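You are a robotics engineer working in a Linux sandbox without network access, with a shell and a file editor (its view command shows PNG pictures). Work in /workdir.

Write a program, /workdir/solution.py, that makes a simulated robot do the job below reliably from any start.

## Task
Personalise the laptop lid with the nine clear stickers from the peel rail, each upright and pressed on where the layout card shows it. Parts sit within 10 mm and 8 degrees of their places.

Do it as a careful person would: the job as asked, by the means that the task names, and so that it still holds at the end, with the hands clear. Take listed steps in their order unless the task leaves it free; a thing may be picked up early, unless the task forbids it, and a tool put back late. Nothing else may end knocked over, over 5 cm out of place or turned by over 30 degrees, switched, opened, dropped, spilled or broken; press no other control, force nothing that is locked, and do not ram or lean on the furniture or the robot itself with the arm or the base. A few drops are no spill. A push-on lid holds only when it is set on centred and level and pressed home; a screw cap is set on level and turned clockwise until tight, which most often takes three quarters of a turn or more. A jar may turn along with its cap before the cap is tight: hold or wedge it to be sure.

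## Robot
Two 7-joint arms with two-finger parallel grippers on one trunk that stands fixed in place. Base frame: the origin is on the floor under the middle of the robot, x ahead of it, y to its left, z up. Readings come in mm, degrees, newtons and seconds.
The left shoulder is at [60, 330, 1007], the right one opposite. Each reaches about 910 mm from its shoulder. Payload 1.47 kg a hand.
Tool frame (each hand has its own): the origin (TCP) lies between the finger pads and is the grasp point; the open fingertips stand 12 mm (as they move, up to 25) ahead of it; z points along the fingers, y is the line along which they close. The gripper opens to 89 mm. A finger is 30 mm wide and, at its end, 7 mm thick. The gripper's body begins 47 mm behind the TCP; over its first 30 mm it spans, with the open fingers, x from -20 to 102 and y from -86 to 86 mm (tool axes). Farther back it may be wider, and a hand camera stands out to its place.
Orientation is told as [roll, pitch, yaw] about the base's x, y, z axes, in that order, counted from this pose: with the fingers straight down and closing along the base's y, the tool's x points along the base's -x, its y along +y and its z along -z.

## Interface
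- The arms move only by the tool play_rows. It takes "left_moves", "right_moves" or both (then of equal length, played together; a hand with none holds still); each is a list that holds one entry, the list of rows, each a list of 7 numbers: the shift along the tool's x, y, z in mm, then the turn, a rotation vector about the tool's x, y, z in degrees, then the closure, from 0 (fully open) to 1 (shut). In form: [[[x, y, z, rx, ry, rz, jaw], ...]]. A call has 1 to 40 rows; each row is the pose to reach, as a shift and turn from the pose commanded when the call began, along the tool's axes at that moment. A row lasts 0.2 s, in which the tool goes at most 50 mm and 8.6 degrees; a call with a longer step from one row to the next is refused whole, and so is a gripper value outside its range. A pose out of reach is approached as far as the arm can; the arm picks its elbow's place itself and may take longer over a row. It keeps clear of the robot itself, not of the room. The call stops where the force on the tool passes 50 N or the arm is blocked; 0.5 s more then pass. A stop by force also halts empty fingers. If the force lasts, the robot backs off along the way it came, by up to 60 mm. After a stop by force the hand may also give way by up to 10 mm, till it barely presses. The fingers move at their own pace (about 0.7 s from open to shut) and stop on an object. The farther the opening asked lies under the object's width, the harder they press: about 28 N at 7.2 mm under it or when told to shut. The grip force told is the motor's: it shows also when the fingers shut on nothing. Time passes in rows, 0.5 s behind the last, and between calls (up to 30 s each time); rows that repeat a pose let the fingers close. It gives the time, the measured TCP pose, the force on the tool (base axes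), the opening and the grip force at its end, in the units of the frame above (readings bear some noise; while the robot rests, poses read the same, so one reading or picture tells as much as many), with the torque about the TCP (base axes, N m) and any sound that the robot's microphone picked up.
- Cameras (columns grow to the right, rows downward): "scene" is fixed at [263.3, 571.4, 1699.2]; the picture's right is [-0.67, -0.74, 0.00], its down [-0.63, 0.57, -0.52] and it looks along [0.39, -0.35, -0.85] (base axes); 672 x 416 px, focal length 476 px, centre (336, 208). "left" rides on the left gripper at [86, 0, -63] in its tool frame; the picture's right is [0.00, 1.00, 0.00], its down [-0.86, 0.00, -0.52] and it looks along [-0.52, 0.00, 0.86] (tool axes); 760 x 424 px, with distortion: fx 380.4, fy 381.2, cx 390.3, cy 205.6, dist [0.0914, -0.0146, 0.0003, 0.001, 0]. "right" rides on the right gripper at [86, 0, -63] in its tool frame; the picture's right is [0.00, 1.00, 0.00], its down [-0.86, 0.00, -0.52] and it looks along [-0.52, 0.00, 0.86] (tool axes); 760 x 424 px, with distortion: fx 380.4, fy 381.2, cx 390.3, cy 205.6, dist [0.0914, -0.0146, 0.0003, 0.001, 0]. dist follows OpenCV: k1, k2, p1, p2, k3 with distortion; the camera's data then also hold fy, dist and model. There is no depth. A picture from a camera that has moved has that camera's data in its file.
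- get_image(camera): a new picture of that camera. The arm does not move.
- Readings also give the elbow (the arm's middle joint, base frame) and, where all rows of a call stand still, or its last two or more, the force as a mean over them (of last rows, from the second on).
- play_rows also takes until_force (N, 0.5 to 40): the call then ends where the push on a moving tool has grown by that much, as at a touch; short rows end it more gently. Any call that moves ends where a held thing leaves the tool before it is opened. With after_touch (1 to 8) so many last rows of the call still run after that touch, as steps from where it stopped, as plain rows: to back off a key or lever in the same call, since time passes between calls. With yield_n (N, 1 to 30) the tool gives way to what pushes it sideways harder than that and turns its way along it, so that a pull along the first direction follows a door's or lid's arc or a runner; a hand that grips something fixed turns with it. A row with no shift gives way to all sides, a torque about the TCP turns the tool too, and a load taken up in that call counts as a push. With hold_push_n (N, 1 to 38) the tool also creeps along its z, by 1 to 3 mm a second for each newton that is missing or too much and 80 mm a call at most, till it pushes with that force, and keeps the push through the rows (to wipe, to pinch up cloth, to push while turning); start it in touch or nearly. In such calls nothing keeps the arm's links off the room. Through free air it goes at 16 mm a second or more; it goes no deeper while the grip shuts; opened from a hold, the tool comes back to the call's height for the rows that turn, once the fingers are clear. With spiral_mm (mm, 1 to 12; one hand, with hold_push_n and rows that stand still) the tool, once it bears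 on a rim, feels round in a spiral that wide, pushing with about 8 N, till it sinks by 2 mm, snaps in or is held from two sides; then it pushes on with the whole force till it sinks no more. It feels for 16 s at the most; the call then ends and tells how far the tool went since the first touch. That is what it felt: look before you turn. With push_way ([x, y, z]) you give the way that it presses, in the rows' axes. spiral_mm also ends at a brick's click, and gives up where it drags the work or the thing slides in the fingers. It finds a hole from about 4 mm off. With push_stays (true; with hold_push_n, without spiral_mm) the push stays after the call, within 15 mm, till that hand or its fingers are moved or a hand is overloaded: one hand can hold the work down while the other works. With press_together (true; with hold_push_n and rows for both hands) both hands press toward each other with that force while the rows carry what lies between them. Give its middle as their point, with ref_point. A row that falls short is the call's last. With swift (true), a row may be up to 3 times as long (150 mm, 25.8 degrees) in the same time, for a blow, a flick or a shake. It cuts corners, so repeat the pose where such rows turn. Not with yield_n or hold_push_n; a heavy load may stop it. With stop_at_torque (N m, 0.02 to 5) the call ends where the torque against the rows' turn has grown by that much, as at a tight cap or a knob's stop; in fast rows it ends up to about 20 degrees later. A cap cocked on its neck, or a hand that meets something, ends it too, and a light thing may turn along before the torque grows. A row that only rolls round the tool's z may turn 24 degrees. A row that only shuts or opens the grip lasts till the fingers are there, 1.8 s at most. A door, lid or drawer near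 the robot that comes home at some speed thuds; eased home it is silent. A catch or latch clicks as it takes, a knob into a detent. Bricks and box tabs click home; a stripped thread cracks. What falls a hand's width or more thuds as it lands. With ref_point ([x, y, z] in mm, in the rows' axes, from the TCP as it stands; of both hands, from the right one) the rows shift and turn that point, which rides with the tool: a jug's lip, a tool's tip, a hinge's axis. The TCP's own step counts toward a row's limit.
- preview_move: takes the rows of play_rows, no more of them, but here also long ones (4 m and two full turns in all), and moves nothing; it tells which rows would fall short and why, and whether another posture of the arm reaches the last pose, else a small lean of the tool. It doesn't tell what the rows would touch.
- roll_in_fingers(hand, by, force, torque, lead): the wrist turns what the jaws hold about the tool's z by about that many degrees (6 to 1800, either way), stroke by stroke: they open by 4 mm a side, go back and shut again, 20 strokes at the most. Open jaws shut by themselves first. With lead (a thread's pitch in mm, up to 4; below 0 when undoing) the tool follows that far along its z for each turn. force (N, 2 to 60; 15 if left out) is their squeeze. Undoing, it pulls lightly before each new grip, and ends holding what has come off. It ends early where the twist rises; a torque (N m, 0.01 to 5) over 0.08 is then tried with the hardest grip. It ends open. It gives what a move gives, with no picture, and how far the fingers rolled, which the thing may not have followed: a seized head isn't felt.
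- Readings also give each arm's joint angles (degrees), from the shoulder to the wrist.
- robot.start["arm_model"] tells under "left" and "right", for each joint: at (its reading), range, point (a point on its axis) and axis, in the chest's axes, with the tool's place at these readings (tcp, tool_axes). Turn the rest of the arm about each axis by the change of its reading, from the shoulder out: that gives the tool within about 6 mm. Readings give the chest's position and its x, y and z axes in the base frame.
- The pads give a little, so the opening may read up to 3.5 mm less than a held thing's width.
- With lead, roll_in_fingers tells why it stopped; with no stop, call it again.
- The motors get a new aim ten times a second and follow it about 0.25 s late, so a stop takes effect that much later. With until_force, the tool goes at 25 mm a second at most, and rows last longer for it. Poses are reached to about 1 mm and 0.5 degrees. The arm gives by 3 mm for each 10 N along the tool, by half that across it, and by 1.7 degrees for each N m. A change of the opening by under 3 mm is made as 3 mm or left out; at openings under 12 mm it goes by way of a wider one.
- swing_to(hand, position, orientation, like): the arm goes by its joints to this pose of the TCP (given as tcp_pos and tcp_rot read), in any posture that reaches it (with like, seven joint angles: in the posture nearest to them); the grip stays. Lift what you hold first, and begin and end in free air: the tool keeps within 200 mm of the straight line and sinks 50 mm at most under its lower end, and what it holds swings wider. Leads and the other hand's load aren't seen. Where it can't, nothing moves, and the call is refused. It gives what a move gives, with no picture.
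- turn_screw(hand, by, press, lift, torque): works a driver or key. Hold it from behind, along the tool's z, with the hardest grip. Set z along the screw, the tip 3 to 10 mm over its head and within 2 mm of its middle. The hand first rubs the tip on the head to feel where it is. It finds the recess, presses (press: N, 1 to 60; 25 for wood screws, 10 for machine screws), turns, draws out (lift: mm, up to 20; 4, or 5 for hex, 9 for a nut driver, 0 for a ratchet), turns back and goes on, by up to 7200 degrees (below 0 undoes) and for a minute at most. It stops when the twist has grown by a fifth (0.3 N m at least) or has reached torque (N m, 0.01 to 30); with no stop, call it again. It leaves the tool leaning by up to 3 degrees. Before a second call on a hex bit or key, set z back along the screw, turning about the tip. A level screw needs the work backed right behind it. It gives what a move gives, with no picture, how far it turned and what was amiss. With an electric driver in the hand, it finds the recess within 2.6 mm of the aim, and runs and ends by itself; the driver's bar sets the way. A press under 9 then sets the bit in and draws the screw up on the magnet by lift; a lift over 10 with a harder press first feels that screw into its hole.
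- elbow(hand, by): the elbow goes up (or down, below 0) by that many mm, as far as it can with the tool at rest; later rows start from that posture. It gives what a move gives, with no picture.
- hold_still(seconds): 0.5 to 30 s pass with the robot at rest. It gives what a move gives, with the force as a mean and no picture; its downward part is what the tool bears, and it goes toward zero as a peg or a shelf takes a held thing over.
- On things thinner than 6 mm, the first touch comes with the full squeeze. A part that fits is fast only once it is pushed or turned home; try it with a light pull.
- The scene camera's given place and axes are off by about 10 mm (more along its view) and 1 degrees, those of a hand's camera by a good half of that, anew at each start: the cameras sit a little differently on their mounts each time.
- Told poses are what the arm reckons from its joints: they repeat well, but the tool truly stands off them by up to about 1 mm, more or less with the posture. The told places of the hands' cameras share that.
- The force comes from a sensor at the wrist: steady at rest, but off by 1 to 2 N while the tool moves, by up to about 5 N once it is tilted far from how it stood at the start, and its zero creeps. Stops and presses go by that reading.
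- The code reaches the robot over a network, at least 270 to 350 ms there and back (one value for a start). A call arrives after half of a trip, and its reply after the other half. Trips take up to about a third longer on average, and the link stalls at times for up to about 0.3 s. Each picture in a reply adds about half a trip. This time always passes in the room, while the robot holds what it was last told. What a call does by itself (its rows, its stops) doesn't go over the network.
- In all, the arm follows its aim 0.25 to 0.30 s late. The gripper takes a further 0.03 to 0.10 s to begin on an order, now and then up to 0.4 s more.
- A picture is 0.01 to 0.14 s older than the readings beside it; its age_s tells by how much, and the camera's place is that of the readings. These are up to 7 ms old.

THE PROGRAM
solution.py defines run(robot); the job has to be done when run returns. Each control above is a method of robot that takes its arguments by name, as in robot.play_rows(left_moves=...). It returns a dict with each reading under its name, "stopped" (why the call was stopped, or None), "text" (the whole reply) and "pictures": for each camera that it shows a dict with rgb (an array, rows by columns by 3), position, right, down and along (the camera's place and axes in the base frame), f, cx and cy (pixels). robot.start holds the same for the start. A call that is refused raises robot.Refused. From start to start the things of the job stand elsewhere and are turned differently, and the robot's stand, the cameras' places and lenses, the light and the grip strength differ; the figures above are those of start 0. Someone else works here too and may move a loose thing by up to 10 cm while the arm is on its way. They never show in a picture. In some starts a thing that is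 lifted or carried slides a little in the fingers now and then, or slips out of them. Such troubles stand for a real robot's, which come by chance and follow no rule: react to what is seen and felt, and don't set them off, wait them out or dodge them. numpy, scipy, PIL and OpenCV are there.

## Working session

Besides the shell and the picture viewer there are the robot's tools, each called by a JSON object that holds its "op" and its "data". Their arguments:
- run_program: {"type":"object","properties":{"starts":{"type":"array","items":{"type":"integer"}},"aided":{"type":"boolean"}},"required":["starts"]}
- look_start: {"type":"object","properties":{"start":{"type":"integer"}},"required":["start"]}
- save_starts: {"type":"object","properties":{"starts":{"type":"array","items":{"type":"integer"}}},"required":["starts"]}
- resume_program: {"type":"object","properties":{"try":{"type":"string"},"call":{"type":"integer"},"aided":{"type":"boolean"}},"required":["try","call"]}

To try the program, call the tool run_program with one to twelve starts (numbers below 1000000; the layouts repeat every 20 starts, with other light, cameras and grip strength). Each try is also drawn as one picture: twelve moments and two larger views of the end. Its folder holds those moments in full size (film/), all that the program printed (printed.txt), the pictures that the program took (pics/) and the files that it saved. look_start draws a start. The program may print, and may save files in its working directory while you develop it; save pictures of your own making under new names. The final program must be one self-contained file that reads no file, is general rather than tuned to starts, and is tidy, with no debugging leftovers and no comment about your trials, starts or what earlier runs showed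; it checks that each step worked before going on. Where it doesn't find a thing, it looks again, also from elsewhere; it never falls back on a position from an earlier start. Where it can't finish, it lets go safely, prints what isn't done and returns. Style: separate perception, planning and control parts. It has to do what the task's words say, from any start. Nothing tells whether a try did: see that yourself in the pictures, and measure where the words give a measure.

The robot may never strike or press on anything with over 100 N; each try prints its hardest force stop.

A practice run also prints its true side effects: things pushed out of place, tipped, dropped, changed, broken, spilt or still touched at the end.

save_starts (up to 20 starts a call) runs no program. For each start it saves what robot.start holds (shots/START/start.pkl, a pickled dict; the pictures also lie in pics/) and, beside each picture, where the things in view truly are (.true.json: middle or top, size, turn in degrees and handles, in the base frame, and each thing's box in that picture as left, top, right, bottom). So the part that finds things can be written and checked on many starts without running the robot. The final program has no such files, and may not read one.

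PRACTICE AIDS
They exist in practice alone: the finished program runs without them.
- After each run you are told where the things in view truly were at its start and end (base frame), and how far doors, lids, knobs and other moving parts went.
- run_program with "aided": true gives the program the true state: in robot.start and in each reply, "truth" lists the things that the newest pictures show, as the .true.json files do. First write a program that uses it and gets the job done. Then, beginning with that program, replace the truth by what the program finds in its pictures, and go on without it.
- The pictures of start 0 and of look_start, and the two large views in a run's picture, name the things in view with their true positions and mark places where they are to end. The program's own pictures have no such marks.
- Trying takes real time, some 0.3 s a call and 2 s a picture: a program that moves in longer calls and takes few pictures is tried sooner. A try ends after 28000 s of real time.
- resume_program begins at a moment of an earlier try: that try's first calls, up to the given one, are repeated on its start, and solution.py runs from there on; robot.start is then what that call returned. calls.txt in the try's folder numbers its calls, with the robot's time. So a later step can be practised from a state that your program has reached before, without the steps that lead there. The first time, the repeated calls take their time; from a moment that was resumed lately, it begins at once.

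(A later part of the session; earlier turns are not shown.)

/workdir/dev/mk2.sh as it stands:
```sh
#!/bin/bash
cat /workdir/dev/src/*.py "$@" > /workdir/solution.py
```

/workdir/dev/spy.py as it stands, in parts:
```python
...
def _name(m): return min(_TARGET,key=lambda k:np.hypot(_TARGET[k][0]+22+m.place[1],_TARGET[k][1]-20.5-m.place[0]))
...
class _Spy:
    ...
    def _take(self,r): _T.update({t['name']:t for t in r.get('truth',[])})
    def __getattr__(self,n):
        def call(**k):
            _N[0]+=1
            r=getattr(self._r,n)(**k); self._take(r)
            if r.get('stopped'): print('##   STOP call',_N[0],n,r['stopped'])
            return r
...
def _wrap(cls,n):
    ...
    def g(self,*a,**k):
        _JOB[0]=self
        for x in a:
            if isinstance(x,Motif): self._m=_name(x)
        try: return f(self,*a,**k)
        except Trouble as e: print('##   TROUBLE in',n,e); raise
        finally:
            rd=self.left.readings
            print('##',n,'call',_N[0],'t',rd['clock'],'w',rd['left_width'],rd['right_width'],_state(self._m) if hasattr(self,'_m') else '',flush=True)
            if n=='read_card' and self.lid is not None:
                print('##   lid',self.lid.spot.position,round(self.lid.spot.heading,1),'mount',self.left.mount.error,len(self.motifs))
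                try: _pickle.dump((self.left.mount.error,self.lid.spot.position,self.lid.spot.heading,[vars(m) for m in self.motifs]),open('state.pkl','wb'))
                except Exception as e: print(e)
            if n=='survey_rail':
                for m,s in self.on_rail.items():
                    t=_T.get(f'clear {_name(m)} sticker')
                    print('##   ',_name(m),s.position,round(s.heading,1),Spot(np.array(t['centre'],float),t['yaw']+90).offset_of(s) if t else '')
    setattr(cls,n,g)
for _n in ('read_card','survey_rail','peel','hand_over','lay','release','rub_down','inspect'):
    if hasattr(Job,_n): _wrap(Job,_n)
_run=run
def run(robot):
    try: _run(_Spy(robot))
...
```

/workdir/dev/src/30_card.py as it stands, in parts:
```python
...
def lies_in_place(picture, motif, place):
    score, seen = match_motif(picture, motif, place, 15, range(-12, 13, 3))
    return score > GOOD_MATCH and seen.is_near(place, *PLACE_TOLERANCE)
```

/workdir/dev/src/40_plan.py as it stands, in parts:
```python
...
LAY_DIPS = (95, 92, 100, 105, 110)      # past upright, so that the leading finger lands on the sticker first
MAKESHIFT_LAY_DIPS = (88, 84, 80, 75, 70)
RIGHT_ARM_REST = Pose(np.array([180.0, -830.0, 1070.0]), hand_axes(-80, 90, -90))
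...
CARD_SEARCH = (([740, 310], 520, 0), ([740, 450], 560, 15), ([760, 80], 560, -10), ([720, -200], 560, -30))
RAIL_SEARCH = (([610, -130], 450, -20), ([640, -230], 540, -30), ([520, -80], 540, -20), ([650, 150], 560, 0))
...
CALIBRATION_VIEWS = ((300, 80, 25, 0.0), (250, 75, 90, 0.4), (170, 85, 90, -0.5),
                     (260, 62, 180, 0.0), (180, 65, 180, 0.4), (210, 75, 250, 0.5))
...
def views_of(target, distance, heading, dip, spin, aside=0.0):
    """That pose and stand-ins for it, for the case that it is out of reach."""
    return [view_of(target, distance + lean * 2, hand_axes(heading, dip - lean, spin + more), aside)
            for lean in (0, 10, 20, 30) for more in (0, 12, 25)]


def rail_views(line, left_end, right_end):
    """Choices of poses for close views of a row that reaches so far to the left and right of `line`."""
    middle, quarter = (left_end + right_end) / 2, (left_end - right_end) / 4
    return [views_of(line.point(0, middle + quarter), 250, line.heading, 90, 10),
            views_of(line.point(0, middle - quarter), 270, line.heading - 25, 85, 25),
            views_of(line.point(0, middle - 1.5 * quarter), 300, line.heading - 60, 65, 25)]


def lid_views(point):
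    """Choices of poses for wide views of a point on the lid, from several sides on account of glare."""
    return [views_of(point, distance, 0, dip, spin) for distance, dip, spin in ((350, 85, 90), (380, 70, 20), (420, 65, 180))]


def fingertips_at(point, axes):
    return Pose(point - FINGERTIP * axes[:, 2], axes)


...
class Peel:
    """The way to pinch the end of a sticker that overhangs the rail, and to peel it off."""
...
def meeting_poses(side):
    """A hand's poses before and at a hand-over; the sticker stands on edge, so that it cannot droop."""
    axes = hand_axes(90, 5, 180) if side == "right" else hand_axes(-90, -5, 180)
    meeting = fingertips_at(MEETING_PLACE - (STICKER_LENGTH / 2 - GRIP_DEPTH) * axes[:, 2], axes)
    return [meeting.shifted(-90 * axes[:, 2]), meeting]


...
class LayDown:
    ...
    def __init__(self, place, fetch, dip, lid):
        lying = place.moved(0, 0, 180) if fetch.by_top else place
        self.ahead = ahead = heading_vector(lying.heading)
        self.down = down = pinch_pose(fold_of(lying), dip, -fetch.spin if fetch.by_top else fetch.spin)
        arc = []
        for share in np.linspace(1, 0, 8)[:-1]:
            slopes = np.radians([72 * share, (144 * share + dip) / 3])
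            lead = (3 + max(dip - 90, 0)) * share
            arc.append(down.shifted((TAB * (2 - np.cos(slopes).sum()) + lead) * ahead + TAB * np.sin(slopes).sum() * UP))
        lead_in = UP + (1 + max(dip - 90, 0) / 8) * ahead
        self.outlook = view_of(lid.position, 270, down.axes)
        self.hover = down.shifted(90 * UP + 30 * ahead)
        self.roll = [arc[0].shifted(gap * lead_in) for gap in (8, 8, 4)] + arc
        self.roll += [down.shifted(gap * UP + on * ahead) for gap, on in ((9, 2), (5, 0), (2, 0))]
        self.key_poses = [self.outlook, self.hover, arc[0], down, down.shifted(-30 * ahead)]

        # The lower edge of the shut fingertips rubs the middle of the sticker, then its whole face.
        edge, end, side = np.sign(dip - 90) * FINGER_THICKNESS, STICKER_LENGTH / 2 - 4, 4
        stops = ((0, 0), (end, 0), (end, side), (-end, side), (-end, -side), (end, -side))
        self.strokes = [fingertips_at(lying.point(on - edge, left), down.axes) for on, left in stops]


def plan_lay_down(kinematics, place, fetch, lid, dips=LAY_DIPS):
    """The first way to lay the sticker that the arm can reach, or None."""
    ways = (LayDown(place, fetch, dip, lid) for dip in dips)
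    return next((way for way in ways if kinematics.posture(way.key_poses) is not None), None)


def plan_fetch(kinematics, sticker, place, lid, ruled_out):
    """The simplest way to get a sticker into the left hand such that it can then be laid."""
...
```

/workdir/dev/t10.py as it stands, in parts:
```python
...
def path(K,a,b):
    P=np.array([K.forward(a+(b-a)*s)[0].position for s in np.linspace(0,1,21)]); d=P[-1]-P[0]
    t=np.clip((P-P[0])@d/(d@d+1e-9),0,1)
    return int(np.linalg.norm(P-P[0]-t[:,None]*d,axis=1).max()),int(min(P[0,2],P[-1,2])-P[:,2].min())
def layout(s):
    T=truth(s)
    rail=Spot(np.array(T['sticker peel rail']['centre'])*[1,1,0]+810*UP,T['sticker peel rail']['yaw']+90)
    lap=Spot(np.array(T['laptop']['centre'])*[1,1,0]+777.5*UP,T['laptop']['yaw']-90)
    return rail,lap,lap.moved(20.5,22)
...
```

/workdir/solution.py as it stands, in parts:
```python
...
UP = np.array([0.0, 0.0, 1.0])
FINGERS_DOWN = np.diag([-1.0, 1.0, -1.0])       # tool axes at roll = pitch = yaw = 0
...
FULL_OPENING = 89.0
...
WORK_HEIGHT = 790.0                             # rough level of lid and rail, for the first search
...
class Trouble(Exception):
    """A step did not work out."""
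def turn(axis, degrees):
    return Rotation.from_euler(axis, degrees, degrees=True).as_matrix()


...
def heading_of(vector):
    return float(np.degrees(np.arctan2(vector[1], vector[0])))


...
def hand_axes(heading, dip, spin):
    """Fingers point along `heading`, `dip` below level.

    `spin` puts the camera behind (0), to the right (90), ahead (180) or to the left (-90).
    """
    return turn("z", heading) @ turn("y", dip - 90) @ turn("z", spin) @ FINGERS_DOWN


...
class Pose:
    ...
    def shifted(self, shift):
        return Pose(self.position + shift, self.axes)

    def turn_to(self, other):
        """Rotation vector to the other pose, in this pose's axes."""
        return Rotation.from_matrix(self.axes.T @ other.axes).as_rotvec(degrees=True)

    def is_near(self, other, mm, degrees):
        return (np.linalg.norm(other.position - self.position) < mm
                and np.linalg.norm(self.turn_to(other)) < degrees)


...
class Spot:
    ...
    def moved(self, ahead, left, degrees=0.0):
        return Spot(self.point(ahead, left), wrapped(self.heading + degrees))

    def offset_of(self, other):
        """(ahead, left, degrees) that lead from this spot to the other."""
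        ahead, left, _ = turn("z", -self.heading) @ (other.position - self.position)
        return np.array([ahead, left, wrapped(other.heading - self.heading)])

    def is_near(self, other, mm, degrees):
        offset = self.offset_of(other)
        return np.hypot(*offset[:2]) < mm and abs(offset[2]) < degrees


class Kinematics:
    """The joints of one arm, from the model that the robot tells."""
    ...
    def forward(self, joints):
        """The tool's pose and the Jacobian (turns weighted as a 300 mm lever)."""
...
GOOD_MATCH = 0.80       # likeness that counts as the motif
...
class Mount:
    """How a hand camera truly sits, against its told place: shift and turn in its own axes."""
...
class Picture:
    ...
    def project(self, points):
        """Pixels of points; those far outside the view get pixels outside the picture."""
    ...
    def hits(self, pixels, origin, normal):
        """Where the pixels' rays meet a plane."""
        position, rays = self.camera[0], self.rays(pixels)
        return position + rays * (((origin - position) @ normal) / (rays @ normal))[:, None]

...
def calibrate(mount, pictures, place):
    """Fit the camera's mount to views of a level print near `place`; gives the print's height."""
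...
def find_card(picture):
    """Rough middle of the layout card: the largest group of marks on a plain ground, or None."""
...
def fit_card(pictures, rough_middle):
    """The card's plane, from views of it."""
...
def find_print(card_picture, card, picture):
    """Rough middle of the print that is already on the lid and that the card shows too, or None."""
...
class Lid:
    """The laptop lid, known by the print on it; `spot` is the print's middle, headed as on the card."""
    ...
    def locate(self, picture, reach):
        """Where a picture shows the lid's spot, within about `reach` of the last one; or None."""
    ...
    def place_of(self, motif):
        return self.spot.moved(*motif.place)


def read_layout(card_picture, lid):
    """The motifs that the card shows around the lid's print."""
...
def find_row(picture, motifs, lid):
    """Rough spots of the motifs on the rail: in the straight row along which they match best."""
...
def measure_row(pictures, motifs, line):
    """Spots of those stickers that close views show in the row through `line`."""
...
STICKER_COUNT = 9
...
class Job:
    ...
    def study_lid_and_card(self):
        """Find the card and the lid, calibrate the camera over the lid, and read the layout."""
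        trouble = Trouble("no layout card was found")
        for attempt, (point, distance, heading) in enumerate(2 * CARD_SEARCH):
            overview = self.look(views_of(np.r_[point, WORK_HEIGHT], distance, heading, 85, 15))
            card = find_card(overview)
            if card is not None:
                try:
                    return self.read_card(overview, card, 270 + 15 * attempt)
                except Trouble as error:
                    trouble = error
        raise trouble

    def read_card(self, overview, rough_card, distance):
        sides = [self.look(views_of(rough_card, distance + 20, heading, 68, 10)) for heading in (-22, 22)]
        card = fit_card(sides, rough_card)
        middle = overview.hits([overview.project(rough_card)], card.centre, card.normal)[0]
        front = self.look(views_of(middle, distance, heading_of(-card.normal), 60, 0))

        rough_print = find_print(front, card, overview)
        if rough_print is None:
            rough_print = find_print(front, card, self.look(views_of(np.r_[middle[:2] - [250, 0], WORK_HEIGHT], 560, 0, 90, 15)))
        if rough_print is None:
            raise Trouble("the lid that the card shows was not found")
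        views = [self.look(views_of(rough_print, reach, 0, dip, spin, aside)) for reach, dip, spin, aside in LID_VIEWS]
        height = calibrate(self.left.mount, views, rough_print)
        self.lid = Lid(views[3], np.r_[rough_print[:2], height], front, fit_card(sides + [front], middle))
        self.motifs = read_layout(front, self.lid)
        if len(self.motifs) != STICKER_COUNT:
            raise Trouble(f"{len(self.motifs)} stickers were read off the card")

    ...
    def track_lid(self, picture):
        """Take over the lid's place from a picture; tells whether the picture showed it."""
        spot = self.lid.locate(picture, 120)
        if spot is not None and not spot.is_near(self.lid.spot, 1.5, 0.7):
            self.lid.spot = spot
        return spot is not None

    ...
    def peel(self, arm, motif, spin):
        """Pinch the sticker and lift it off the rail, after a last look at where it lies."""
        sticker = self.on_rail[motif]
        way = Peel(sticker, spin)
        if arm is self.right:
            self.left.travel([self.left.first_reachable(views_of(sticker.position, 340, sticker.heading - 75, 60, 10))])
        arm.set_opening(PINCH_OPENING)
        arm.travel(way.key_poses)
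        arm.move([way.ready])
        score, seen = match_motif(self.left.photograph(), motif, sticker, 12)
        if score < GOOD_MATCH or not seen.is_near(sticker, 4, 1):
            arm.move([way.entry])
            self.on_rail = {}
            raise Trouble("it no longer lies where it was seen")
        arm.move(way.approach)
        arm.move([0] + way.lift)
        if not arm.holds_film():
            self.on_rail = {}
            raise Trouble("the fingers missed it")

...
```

```bash
cd /workdir/dev; sed -i 's/self.outlook = view_of(lid.position, 270, down.axes)/self.outlook = view_of(lid.position, 270, turn("y", -10) @ down.axes)/' src/40_plan.py
cat > src/50_control.py <<'E'


# ----------------------------------------------------------------------------
# Control
# ----------------------------------------------------------------------------

class OutOfReach(Trouble):
    """An arm did not get to a pose."""


class Arm:
    """Moves one hand in base-frame poses; `readings` are the robot's latest, shared by both arms."""

    def __init__(self, robot, side, readings):
        self.robot, self.side, self.readings = robot, side, readings
        self.kinematics = Kinematics(robot.start, side)
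        self.mount = Mount()
        self.opening = FULL_OPENING

    def reading(self, name):
        return self.readings[f"{self.side}_{name}"]

    @property
    def pose(self):
        return Pose(np.array(self.reading("tcp_pos"), float), turn("xyz", self.reading("tcp_rot")) @ FINGERS_DOWN)

    @property
    def joints(self):
        return np.array(self.reading("joint angles"), float)

    def holds_film(self):
        return self.opening == 0 and self.reading("width") > 0.15

    def photograph(self):
        return Picture(self.robot.get_image(camera=self.side)["pictures"][self.side], self.mount)

    def command(self, control, **arguments):
        try:
            self.readings.update(control(**arguments))
        except self.robot.Refused as refusal:
            raise OutOfReach(f"a move of the {self.side} arm was refused ({refusal})") from refusal

    def follow(self, way, step=40.0, opening=None, **options):
        """Go through the poses of `way` in rows of at most `step`, while the fingers go to `opening`."""
        opening = self.opening if opening is None else opening
        start = last = self.pose
        rows = []
        for goal in way:
            shift, rotation = goal.position - last.position, last.turn_to(goal)
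            count = int(max(np.linalg.norm(shift) / step, np.linalg.norm(rotation) / 8)) + 1
            for share in np.arange(1, count + 1) / count:
                here = Pose(last.position + share * shift,
                            last.axes @ Rotation.from_rotvec(share * rotation, degrees=True).as_matrix())
                rows.append([*(start.axes.T @ (here.position - start.position)).tolist(),
                             *start.turn_to(here).tolist(), 1 - opening / FULL_OPENING])
            last = goal
        self.command(self.robot.play_rows, **{f"{self.side}_moves": [rows]}, **options)
        self.opening = opening

    def press(self, force, way=None, **options):
        """Push straight down with that force, on the spot or along `way`."""
        self.follow(way or [self.pose] * 7, hold_push_n=force, push_way=(self.pose.axes.T @ -UP).tolist(), **options)

    def stroke(self, force, way, step):
        """Push down along `way`, taken level from where the hand is; what a stop cuts short is made up."""
        for _ in range(3):
            self.press(force, [pose.shifted((self.pose.position[2] - pose.position[2]) * UP) for pose in way], step=step)
            if np.linalg.norm((self.pose.position - way[-1].position)[:2]) < 4:
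                return

    def move(self, way, step=40.0):
        """Follow `way` through free air and make sure that the hand has come to its end."""
        self.follow(way, step)
        for _ in range(2):
            if not self.pose.is_near(way[-1], 1.5, 1) and self.pose.is_near(way[-1], 25, 8) and not self.is_pushing():
                self.follow([way[-1]] * 2)
        if not self.pose.is_near(way[-1], 4, 2):
            raise OutOfReach(f"the {self.side} hand did not reach its pose")

    def is_pushing(self):
        return np.linalg.norm(self.reading("wrist_force")) > 10

    def rise_to(self, height):
        if self.pose.position[2] < height:
            self.follow([self.pose.shifted((height - self.pose.position[2]) * UP)], step=20)

    def set_opening(self, opening):
        if opening != self.opening:
            self.follow([self.pose], opening=opening)

    def first_reachable(self, poses):
        return next((pose for pose in poses if self.kinematics.posture([pose]) is not None), poses[-1])

    def travel(self, poses):
        """Go through free air to the first pose, in a posture from which the others can follow."""
        posture = self.kinematics.posture(poses, self.joints)
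        if posture is None:
            raise OutOfReach(f"a pose is out of the {self.side} arm's reach")
        self.swing(poses[0], posture)
        if not self.pose.is_near(poses[0], 4, 2):
            self.move(poses[:1])

    def swing(self, goal, posture, splits=2):
        """Swing by the joints; a swing that is too wide for one go is made in halves."""
        angles = Rotation.from_matrix(goal.axes @ FINGERS_DOWN).as_euler("xyz", degrees=True)
        try:
            self.command(self.robot.swing_to, hand=self.side, position=goal.position.tolist(),
                         orientation=angles.tolist(), like=posture.tolist())
        except OutOfReach:
            if not splits:
                raise
            halfway = (self.joints + posture) / 2
            stop = self.kinematics.forward(halfway)[0]
            stop.position[2] = max(stop.position[2], goal.position[2], self.pose.position[2])
            self.swing(stop, halfway, splits - 1)
            self.swing(goal, posture, splits - 1)
E
cat > src/60_task.py <<'E'


ATTEMPTS = 5
CLEAR_HEIGHT = WORK_HEIGHT + 130
PINCH_OPENING = 38.0
RELEASE_OPENING = 16.0
TOUCH_FORCE = 5.0
TACK_FORCE = 12.0
WIPE_FORCE = 8.0
RUB_FORCE = 15.0


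class Job:
    def __init__(self, robot):
        readings = dict(robot.start)
        self.left, self.right = Arm(robot, "left", readings), Arm(robot, "right", readings)
        self.arms = {"left": self.left, "right": self.right}
        self.lid = None
        self.motifs = []
        self.on_rail = {}           # motif: its spot, as last seen
        self.laid = set()
        self.ruled_out = set()      # ways to fetch that an arm did not manage
        self.last_peel = None       # arm and way

    # Looking

    def look(self, choices):
        self.left.travel([self.left.first_reachable(choices)])
        return self.left.photograph()

    def study_lid_and_card(self):
        """Find the card and the lid, calibrate the camera over the lid, and read the layout."""
        trouble = Trouble("no layout card was found")
        for attempt, (point, distance, heading) in enumerate(2 * CARD_SEARCH):
            try:
                self.left.rise_to(CLEAR_HEIGHT)
                self.left.set_opening(FULL_OPENING)
                overview = self.look(views_of(np.r_[point, WORK_HEIGHT], distance, heading, 85, 15))
                card = find_card(overview)
                if card is not None:
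                    return self.read_card(overview, card, 270 + 15 * attempt)
            except Trouble as error:
                trouble = error
        raise trouble

    def read_card(self, overview, rough_card, distance):
        sides = [self.look(views_of(rough_card, distance + 20, heading, 68, 10)) for heading in (-22, 22)]
        card = fit_card(sides, rough_card)
        middle = overview.hits([overview.project(rough_card)], card.centre, card.normal)[0]
        front = self.look(views_of(middle, distance, heading_of(-card.normal), 60, 0))

        rough_print = find_print(front, card, overview)
        if rough_print is None:
            wider = self.look(views_of(np.r_[middle[:2] - [250, 0], WORK_HEIGHT], 560, 0, 90, 15))
            rough_print = find_print(front, card, wider)
        if rough_print is None:
            raise Trouble("the lid that the card shows was not found")
        views = [self.look(views_of(rough_print, reach, 0, dip, spin, aside))
                 for reach, dip, spin, aside in CALIBRATION_VIEWS]
        on_lid = self.feel_lid(np.r_[rough_print[:2], calibrate(self.left.mount, views, rough_print)])
        calibrate(self.left.mount, views, on_lid, height_known=True)
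        self.lid = Lid(views[3], on_lid, front, fit_card(sides + [front], middle))
        self.motifs = read_layout(front, self.lid)

    def feel_lid(self, point):
        """The point at the height where the fingertips meet the lid."""
        arm, touch = self.left, fingertips_at(point, hand_axes(0, 90, 90))
        arm.set_opening(0)
        arm.travel([touch.shifted(100 * UP), touch])
        arm.move([touch.shifted(40 * UP), touch.shifted(10 * UP)], step=20)
        arm.press(TOUCH_FORCE, [arm.pose] * 12)
        error = arm.pose.position[2] - touch.position[2]
        arm.rise_to(CLEAR_HEIGHT)
        if abs(error) > 8:
            raise Trouble("the lid is not at the height where it was seen")
        return point + error * UP

    def survey_rail(self, motifs):
        """Find those stickers on the rail; looks from elsewhere while some stay unseen."""
        self.on_rail = {}
        self.left.set_opening(FULL_OPENING)
        for point, distance, heading in RAIL_SEARCH:
            try:
                overview = self.look(views_of(np.r_[point, WORK_HEIGHT], distance, heading, 85, 20))
                rough = list(find_row(overview, motifs, self.lid).values())
                if rough:
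                    lefts = [rough[0].offset_of(spot)[1] for spot in rough]
                    views = [self.look(choices) for choices in rail_views(rough[0], max(lefts), min(lefts))]
                    self.on_rail = max(measure_row(views, motifs, rough[0]), self.on_rail, key=len)
            except Trouble:
                continue
            if len(self.on_rail) == len(motifs):
                return

    def track_lid(self, picture, reach=120):
        """Take over the lid's place from a picture; tells whether the picture showed it."""
        spot = self.lid.locate(picture, reach)
        if spot is not None and not spot.is_near(self.lid.spot, 1.5, 0.7):
            self.lid.spot = spot
        return spot is not None

    def search_lid(self):
        if not any(self.track_lid(self.look(choices), 220) for choices in lid_views(self.lid.spot.position)):
            raise Trouble("the lid was not found again")

    def unconfirmed(self, motifs):
        """Those stickers that no look, from here or from other sides, shows lying at their places."""
        for choices in [None] + lid_views(self.lid.spot.position):
            picture = self.look(choices) if choices else self.left.photograph()
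            self.track_lid(picture)
            motifs = [motif for motif in motifs if not lies_in_place(picture, motif, self.lid.place_of(motif))]
            if not motifs:
                break
        return motifs

    # Fetching

    def fetch(self, motif, leeway):
        """Get a sticker from the rail into the left hand."""
        sticker = self.on_rail[motif]
        fetch = plan_fetch({side: arm.kinematics for side, arm in self.arms.items()}, sticker,
                           self.lid.place_of(motif), self.lid.spot, self.ruled_out)
        try:
            self.peel(self.arms[fetch.side], motif, Peel(sticker, fetch.dip, fetch.spin), leeway)
        except OutOfReach:
            self.ruled_out.add(fetch)
            raise
        del self.on_rail[motif]
        if fetch.side == "right":
            self.hand_over(self.right, self.left)
            self.right.travel([RIGHT_ARM_REST])
        return fetch

    def peel(self, arm, motif, way, leeway):
        """Pinch the sticker and lift it off the rail, if a last look shows it within `leeway` of its spot."""
        sticker = way.sticker
        if arm is self.right:
            self.left.set_opening(FULL_OPENING)
            self.left.travel([self.left.first_reachable(views_of(sticker.position, 340, sticker.heading - 75, 60, 10))])
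        arm.set_opening(PINCH_OPENING)
        arm.travel(way.key_poses)
        arm.move([way.ready])
        score, seen = match_motif(self.left.photograph(), motif, sticker, 14)
        if score < GOOD_MATCH - 0.02 * leeway or not seen.is_near(sticker, leeway, 1):
            raise Trouble("it no longer lies where it was seen")
        arm.move(way.approach)
        arm.set_opening(0)
        self.last_peel = arm, way
        arm.move(way.lift)
        if not arm.holds_film():
            raise Trouble("the fingers missed it")

    def hand_over(self, giver, taker):
        (giver_back, give), (taker_back, take) = meeting_poses(giver.side), meeting_poses(taker.side)
        taker.set_opening(PINCH_OPENING)
        taker.travel([taker_back, take])
        giver.travel([giver_back, give])
        giver.move([give])
        for opening in (PINCH_OPENING, 60, FULL_OPENING):
            if not giver.holds_film():
                raise Trouble(f"it slipped out of the {giver.side} hand")
            taker.set_opening(opening)
            taker.move([take, take])
            taker.set_opening(0)
            if taker.holds_film():
                giver.set_opening(PINCH_OPENING)
                return giver.move([giver_back], step=15)
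            taker.set_opening(opening)
            taker.move([taker_back])
        raise Trouble(f"the {taker.side} hand missed it")

    def put_back(self):
        """Return the sticker in hand to where it was peeled off."""
        arm, way = self.last_peel
        if not arm.holds_film():
            self.hand_over(self.left, arm)
        arm.travel(way.key_poses[::-1])
        arm.move(way.lift[::-1] + way.approach[-1:], step=20)
        arm.set_opening(PINCH_OPENING)
        arm.move(way.approach[::-1] + [way.ready, way.entry], step=15)

    # Placing

    def plan_laying(self, motif, fetch, correction):
        place = self.lid.place_of(motif).moved(*correction)
        way = plan_lay_down(self.left.kinematics, place, fetch, self.lid.spot, LAY_DIPS + MAKESHIFT_LAY_DIPS)
        if way is None:
            raise Trouble("its place is out of reach")
        return way

    def hover_over(self, motif, fetch, correction):
        """Bring the sticker over its place, with looks at the lid on the way; gives the way down."""
        arm = self.left
        for _ in range(ATTEMPTS):
            lid, way = self.lid.spot, self.plan_laying(motif, fetch, correction)
            arm.travel(way.key_poses)
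            if not self.track_lid(arm.photograph()):
                self.search_lid()
            elif self.lid.spot.is_near(lid, 10, 4):
                arm.move([way.hover])
                self.track_lid(arm.photograph())
                if self.lid.spot is lid:
                    return way
                arm.rise_to(way.outlook.position[2])
        raise Trouble("the lid does not keep still")

    def lay(self, motif, fetch):
        """Lay the sticker on its place; while the fingers still hold it, a look tells whether to lay it anew."""
        arm, correction = self.left, np.zeros(2)
        for attempts_left in (2, 1, 0):
            way = self.hover_over(motif, fetch, correction)
            if not arm.holds_film():
                raise Trouble("it slipped out of the fingers")
            arm.move(way.roll[:2])
            arm.follow(way.roll[2:], until_force=TACK_FORCE)
            if not arm.pose.is_near(way.down, 10, 3):
                raise Trouble("it did not come down on the lid")
            place = self.lid.place_of(motif)
            score, seen = match_motif(arm.photograph(), motif, place, 15, range(-9, 10, 3), fetch.free_rows)
            offset = place.offset_of(seen)[:2]
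            if score < GOOD_MATCH or np.linalg.norm(offset) < 5 or not attempts_left:
                return way
            correction -= offset
            arm.move(way.roll[::-1] + [way.hover])

    def release(self, way):
        """Open under pressure, so that the leading finger pins the sticker, and wipe the tab down with it."""
        arm = self.left
        arm.press(TACK_FORCE)
        arm.press(TACK_FORCE, [arm.pose.shifted(6 * way.ahead)] * 4, opening=RELEASE_OPENING)
        arm.stroke(WIPE_FORCE, [way.down.shifted(-26 * way.ahead)], step=3)
        arm.follow([arm.pose.shifted(24 * UP - 5 * way.ahead)], step=8)
        arm.set_opening(0)
        if arm.holds_film():
            raise Trouble("it stuck to the fingers")

    def rub_down(self, way):
        arm, (middle, *strokes) = self.left, way.strokes
        arm.move([middle.shifted(18 * UP), middle.shifted(4 * UP)], step=15)
        arm.press(RUB_FORCE)
        arm.stroke(RUB_FORCE, strokes, step=5)
        arm.move([arm.pose.shifted(25 * UP), way.hover], step=30)

    def apply(self, motif, leeway):
        fetch = self.fetch(motif, leeway)
        way = self.lay(motif, fetch)
        self.release(way)
        self.laid.add(motif)
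        self.rub_down(way)
        if self.unconfirmed([motif]):
            self.rub_down(self.hover_over(motif, fetch, np.zeros(2)))
        self.left.rise_to(CLEAR_HEIGHT + 30)

    # The whole job

    def recover(self):
        """Get both hands clear and empty."""
        for arm in self.arms.values():
            arm.rise_to(CLEAR_HEIGHT)
        if any(arm.holds_film() for arm in self.arms.values()):
            self.put_back()
        if not self.right.pose.is_near(RIGHT_ARM_REST, 30, 30):
            self.right.travel([RIGHT_ARM_REST])

    def apply_all(self):
        setbacks = Counter()
        while waiting := [motif for motif in self.motifs if motif not in self.laid and setbacks[motif] < ATTEMPTS]:
            if not self.on_rail.keys() & waiting:
                self.survey_rail([motif for motif in self.motifs if motif not in self.laid])
            if not self.on_rail.keys() & waiting:
                raise Trouble(f"{len(waiting)} of the stickers were not found on the rail")
            motif = min(self.on_rail.keys() & waiting, key=lambda motif: self.on_rail[motif].position[1])
            try:
                self.apply(motif, leeway=4 + 2 * setbacks[motif])
                self.ruled_out.clear()
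            except Trouble as trouble:
                print(f"Setback with {motif}: {trouble}.")
                setbacks[motif] += 1
                self.on_rail = {}
                self.recover()

    def do(self):
        try:
            self.right.travel([RIGHT_ARM_REST])
            self.study_lid_and_card()
            self.apply_all()
        except Trouble as trouble:
            print(f"Cannot go on: {trouble}.")
        for arm in self.arms.values():
            arm.rise_to(CLEAR_HEIGHT)
        if not self.motifs:
            raise Trouble("no sticker was put on")
        self.search_lid()
        missing = self.unconfirmed(self.motifs)
        if missing:
            raise Trouble("not seen in place: " + "; ".join(map(str, missing)))


def run(robot):
    try:
        Job(robot).do()
        print(f"Done: all {STICKER_COUNT} stickers are pressed on where the card shows them.")
    except Trouble as trouble:
        print(f"Not done: {trouble}.")
E
python3 - <<'E'
p='spy.py'; s=open(p).read()
s=s.replace("""            r=getattr(self._r,n)(**k); self._take(r)
            if r.get('stopped'): print('##   STOP call',_N[0],n,r['stopped'])""","""            try: r=getattr(self._r,n)(**k)
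            except self.Refused as e: print('##   REFUSED call',_N[0],n,k.get('hand'),np.round(k.get('like',0)),str(e)[:150]); raise
            self._take(r)
            if r.get('stopped'): print('##   STOP call',_N[0],n,r['stopped'],[x for x in k if 'moves' not in x],r['text'][:200].replace('\\n',' '))""")
s=s.replace("('read_card','survey_rail','peel','hand_over','lay','release','rub_down','inspect')","('read_card','survey_rail','peel','hand_over','lay','release','rub_down','put_back','search_lid')")
s=s.replace("_run=run\n","""_mm=match_motif
import sys as _sys
def match_motif(picture,motif,spot,*a):
    r=_mm(picture,motif,spot,*a); who=_sys._getframe(1).f_code.co_name
    if who in('peel','lay','lies_in_place'): print('##   see',who,_name(motif),round(r[0],2),spot.offset_of(r[1]))
    return r
_loc=Lid.locate
def _locate(self,p,reach):
    r=_loc(self,p,reach)
    if r is None or not r.is_near(self.spot,1.5,.7): print('##   lid',_sys._getframe(2).f_code.co_name,_sys._getframe(2).f_lineno,None if r is None else self.spot.offset_of(r))
    return r
Lid.locate=_locate
_fl=Job.feel_lid
def _feel(self,p):
    r=_fl(self,p); print('##   felt',p,r); return r
Job.feel_lid=_feel
_run=run
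""")
s=s.replace("if isinstance(x,Motif): self._m=_name(x)","if isinstance(x,Motif): self._m=_name(x)\n            if isinstance(x,Fetch): print('##  ',x)")
open(p,'w').write(s)
E
./mk2.sh spy.py; python3 -m pyflakes ../solution.py 2>&1 | head; python3 -c "import sys; sys.path.insert(0,'/workdir'); import solution"
```

```text
python3.13: No module named pyflakes
```

{"op": "run_program", "data": {"starts": [8,1,9], "aided": true}}

```text
start 8: the program ran to its end; ended at 885 s after 402 calls; force stops 0; side effects: cut sun is still touched; picture: runs/022_start8/film.png
truly, at the start (base frame, mm): laptop middle [645.0, 335.0, 753.0], turned 90.0 degrees; clear letter n sticker middle [483.0, 64.0, 810.0], turned -90.0 degrees; clear sun sticker middle [483.0, 14.0, 810.0], turned -90.0 degrees; clear letter d sticker middle [483.0, -36.0, 810.0], turned -90.0 degrees; clear letter r sticker middle [483.0, -86.0, 810.0], turned -90.0 degrees; clear fir sticker middle [482.0, -136.0, 810.0], turned -90.0 degrees; clear letter e sticker middle [482.0, -186.0, 810.0], turned -90.0 degrees; clear letter o sticker middle [482.0, -236.0, 810.0], turned -90.0 degrees; clear mountain sticker middle [482.0, -286.0, 810.0], turned -90.0 degrees; clear letter i sticker middle [482.0, -336.0, 810.0], turned -90.0 degrees; sticker peel rail middle [520.0, -136.0, 775.0], turned -90.0 degrees; laptop lid middle [646.0, 335.0, 772.0], turned to -0.0 degrees (shut 0.0, open 100.0); motorbike sticker middle [666.0, 357.0, 778.0], turned -81.0 degrees
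truly, at the end (base frame, mm): laptop middle [645.0, 335.0, 753.0], turned 90.0 degrees; clear letter n sticker middle [482.0, 64.0, 810.0], turned -90.0 degrees; clear sun sticker middle [618.0, 348.0, 1072.0], turned 0.0 degrees; clear letter d sticker middle [566.0, 378.0, 778.0], turned -90.0 degrees; clear letter r sticker middle [566.0, 462.0, 778.0], turned -90.0 degrees; clear fir sticker middle [675.0, 471.0, 778.0], turned -90.0 degrees; clear letter e sticker middle [567.0, 334.0, 778.0], turned -90.0 degrees; clear letter o sticker middle [566.0, 251.0, 778.0], turned -90.0 degrees; clear mountain sticker middle [651.0, 222.0, 778.0], turned -90.0 degrees; clear letter i sticker middle [566.0, 420.0, 778.0], turned -90.0 degrees; motorbike sticker middle [666.0, 357.0, 778.0], turned -81.0 degrees; laptop lid middle [646.0, 335.0, 772.0], turned to -0.0 degrees (shut 0.0, open 100.0); layout card middle [869.0, 441.0, 829.0], turned -92.0 degrees; printer power button middle [826.0, 36.0, 913.0], slid to -0.0 (shut 0.0, open 2.0)
truly, parts that move: laptop lid turns from 0 (shut) to 100 (open) degrees: -0 at the start, -0 to -0 on the way, -0 at the end; printer power button slides from 0 (shut) to 2 (open) mm: -0 at the start, -0 to -0 on the way, -0 at the end; printer tray extension slides from 0 (shut) to 82 (open) mm: 0 at the start, 0 to 0 on the way, 0 at the end; printer paper flap turns from 0 (shut) to 90 (open) degrees: 90 at the start, 90 to 90 on the way, 90 at the end; printer copy button slides from 0 (shut) to 2 (open) mm: -0 at the start, -0 to -0 on the way, -0 at the end; printer scan button slides from 0 (shut) to 2 (open) mm: -0 at the start, -0 to -0 on the way, -0 at the end; printer test button slides from 0 (shut) to 2 (open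) mm: -0 at the start, -0 to -0 on the way, -0 at the end; printer stop button slides from 0 (shut) to 2 (open) mm: -0 at the start, -0 to -0 on the way, -0 at the end

start 1: the program ran to its end; ended at 689 s after 318 calls; force stops 0; side effects: none; picture: runs/022_start1/film.png
truly, at the start (base frame, mm): laptop middle [695.0, 285.0, 753.0], turned 90.0 degrees; clear letter n sticker middle [657.0, 21.0, 810.0], turned -90.0 degrees; clear sun sticker middle [657.0, -29.0, 810.0], turned -90.0 degrees; clear letter d sticker middle [656.0, -79.0, 810.0], turned -90.0 degrees; clear letter r sticker middle [656.0, -129.0, 810.0], turned -90.0 degrees; clear fir sticker middle [656.0, -179.0, 810.0], turned -90.0 degrees; clear letter e sticker middle [656.0, -229.0, 810.0], turned -90.0 degrees; clear letter o sticker middle [655.0, -279.0, 810.0], turned -90.0 degrees; clear mountain sticker middle [655.0, -329.0, 810.0], turned -90.0 degrees; clear letter i sticker middle [655.0, -379.0, 810.0], turned -90.0 degrees; laptop lid middle [696.0, 285.0, 772.0], turned to -0.0 degrees (shut 0.0, open 100.0); motorbike sticker middle [716.0, 307.0, 778.0], turned -81.0 degrees; sticker peel rail middle [693.0, -179.0, 775.0], turned -90.0 degrees
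truly, at the end (base frame, mm): laptop middle [695.0, 285.0, 753.0], turned 90.0 degrees; clear letter n sticker middle [618.0, 156.0, 778.0], turned -90.0 degrees; clear sun sticker middle [768.0, 171.0, 778.0], turned -90.0 degrees; clear letter d sticker middle [618.0, 329.0, 778.0], turned -90.0 degrees; clear letter r sticker middle [618.0, 411.0, 778.0], turned -89.0 degrees; clear fir sticker middle [728.0, 420.0, 778.0], turned -90.0 degrees; clear letter e sticker middle [619.0, 284.0, 778.0], turned -90.0 degrees; clear letter o sticker middle [617.0, 202.0, 778.0], turned -90.0 degrees; clear mountain sticker middle [703.0, 170.0, 778.0], turned -90.0 degrees; clear letter i sticker middle [618.0, 372.0, 778.0], turned -90.0 degrees; motorbike sticker middle [716.0, 307.0, 778.0], turned -81.0 degrees; laptop lid middle [696.0, 285.0, 772.0], turned to -0.0 degrees (shut 0.0, open 100.0); layout card middle [940.0, 390.0, 829.0], turned -90.0 degrees
truly, parts that move: laptop lid turns from 0 (shut) to 100 (open) degrees: -0 at the start, -0 to -0 on the way, -0 at the end; printer tray extension slides from 0 (shut) to 82 (open) mm: 0 at the start, 0 to 0 on the way, 0 at the end; printer paper flap turns from 0 (shut) to 90 (open) degrees: 90 at the start, 90 to 90 on the way, 90 at the end; printer power button slides from 0 (shut) to 2 (open) mm: -0 at the start, -0 to -0 on the way, -0 at the end; printer copy button slides from 0 (shut) to 2 (open) mm: -0 at the start, -0 to -0 on the way, -0 at the end; printer scan button slides from 0 (shut) to 2 (open) mm: -0 at the start, -0 to -0 on the way, -0 at the end; printer test button slides from 0 (shut) to 2 (open) mm: -0 at the start, -0 to -0 on the way, -0 at the end

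start 9: the program ran to its end; ended at 708 s after 320 calls; force stops 0; side effects: none; picture: runs/022_start9/film.png
truly, at the start (base frame, mm): laptop middle [596.0, 273.0, 753.0], turned -89.0 degrees; clear letter n sticker middle [578.0, -8.0, 810.0], turned -100.0 degrees; clear sun sticker middle [569.0, -57.0, 810.0], turned -100.0 degrees; clear letter d sticker middle [561.0, -107.0, 810.0], turned -100.0 degrees; clear letter r sticker middle [552.0, -156.0, 810.0], turned -100.0 degrees; clear fir sticker middle [544.0, -205.0, 810.0], turned -100.0 degrees; clear letter e sticker middle [535.0, -255.0, 810.0], turned -100.0 degrees; clear letter o sticker middle [527.0, -304.0, 810.0], turned -100.0 degrees; clear mountain sticker middle [518.0, -353.0, 810.0], turned -100.0 degrees; clear letter i sticker middle [510.0, -402.0, 810.0], turned -100.0 degrees; sticker peel rail middle [581.0, -212.0, 775.0], turned -100.0 degrees; motorbike sticker middle [576.0, 250.0, 778.0], turned 100.0 degrees; laptop lid middle [595.0, 273.0, 772.0], turned to -0.0 degrees (shut 0.0, open 100.0)
truly, at the end (base frame, mm): laptop middle [596.0, 273.0, 753.0], turned -88.0 degrees; clear letter n sticker middle [670.0, 402.0, 778.0], turned 91.0 degrees; clear sun sticker middle [523.0, 387.0, 778.0], turned 91.0 degrees; clear letter d sticker middle [676.0, 231.0, 778.0], turned 91.0 degrees; clear letter r sticker middle [678.0, 147.0, 778.0], turned 91.0 degrees; clear fir sticker middle [569.0, 136.0, 778.0], turned 91.0 degrees; clear letter e sticker middle [675.0, 275.0, 778.0], turned 92.0 degrees; clear letter o sticker middle [673.0, 357.0, 778.0], turned 91.0 degrees; clear mountain sticker middle [588.0, 387.0, 778.0], turned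 91.0 degrees; clear letter i sticker middle [677.0, 190.0, 778.0], turned 91.0 degrees; motorbike sticker middle [576.0, 250.0, 778.0], turned 101.0 degrees; laptop lid middle [595.0, 273.0, 772.0], turned to -0.0 degrees (shut 0.0, open 100.0)
truly, parts that move: laptop lid turns from 0 (shut) to 100 (open) degrees: -0 at the start, -0 to -0 on the way, -0 at the end; printer tray extension slides from 0 (shut) to 82 (open) mm: 0 at the start, 0 to 0 on the way, 0 at the end; printer paper flap turns from 0 (shut) to 90 (open) degrees: 90 at the start, 90 to 90 on the way, 90 at the end; printer power button slides from 0 (shut) to 2 (open) mm: -0 at the start, -0 to -0 on the way, -0 at the end; printer copy button slides from 0 (shut) to 2 (open) mm: -0 at the start, -0 to -0 on the way, -0 at the end; printer scan button slides from 0 (shut) to 2 (open) mm: -0 at the start, -0 to -0 on the way, -0 at the end; printer test button slides from 0 (shut) to 2 (open) mm: -0 at the start, -0 to -0 on the way, -0 at the end; printer stop button slides from 0 (shut) to 2 (open) mm: -0 at the start, -0 to -0 on the way, -0 at the end
```

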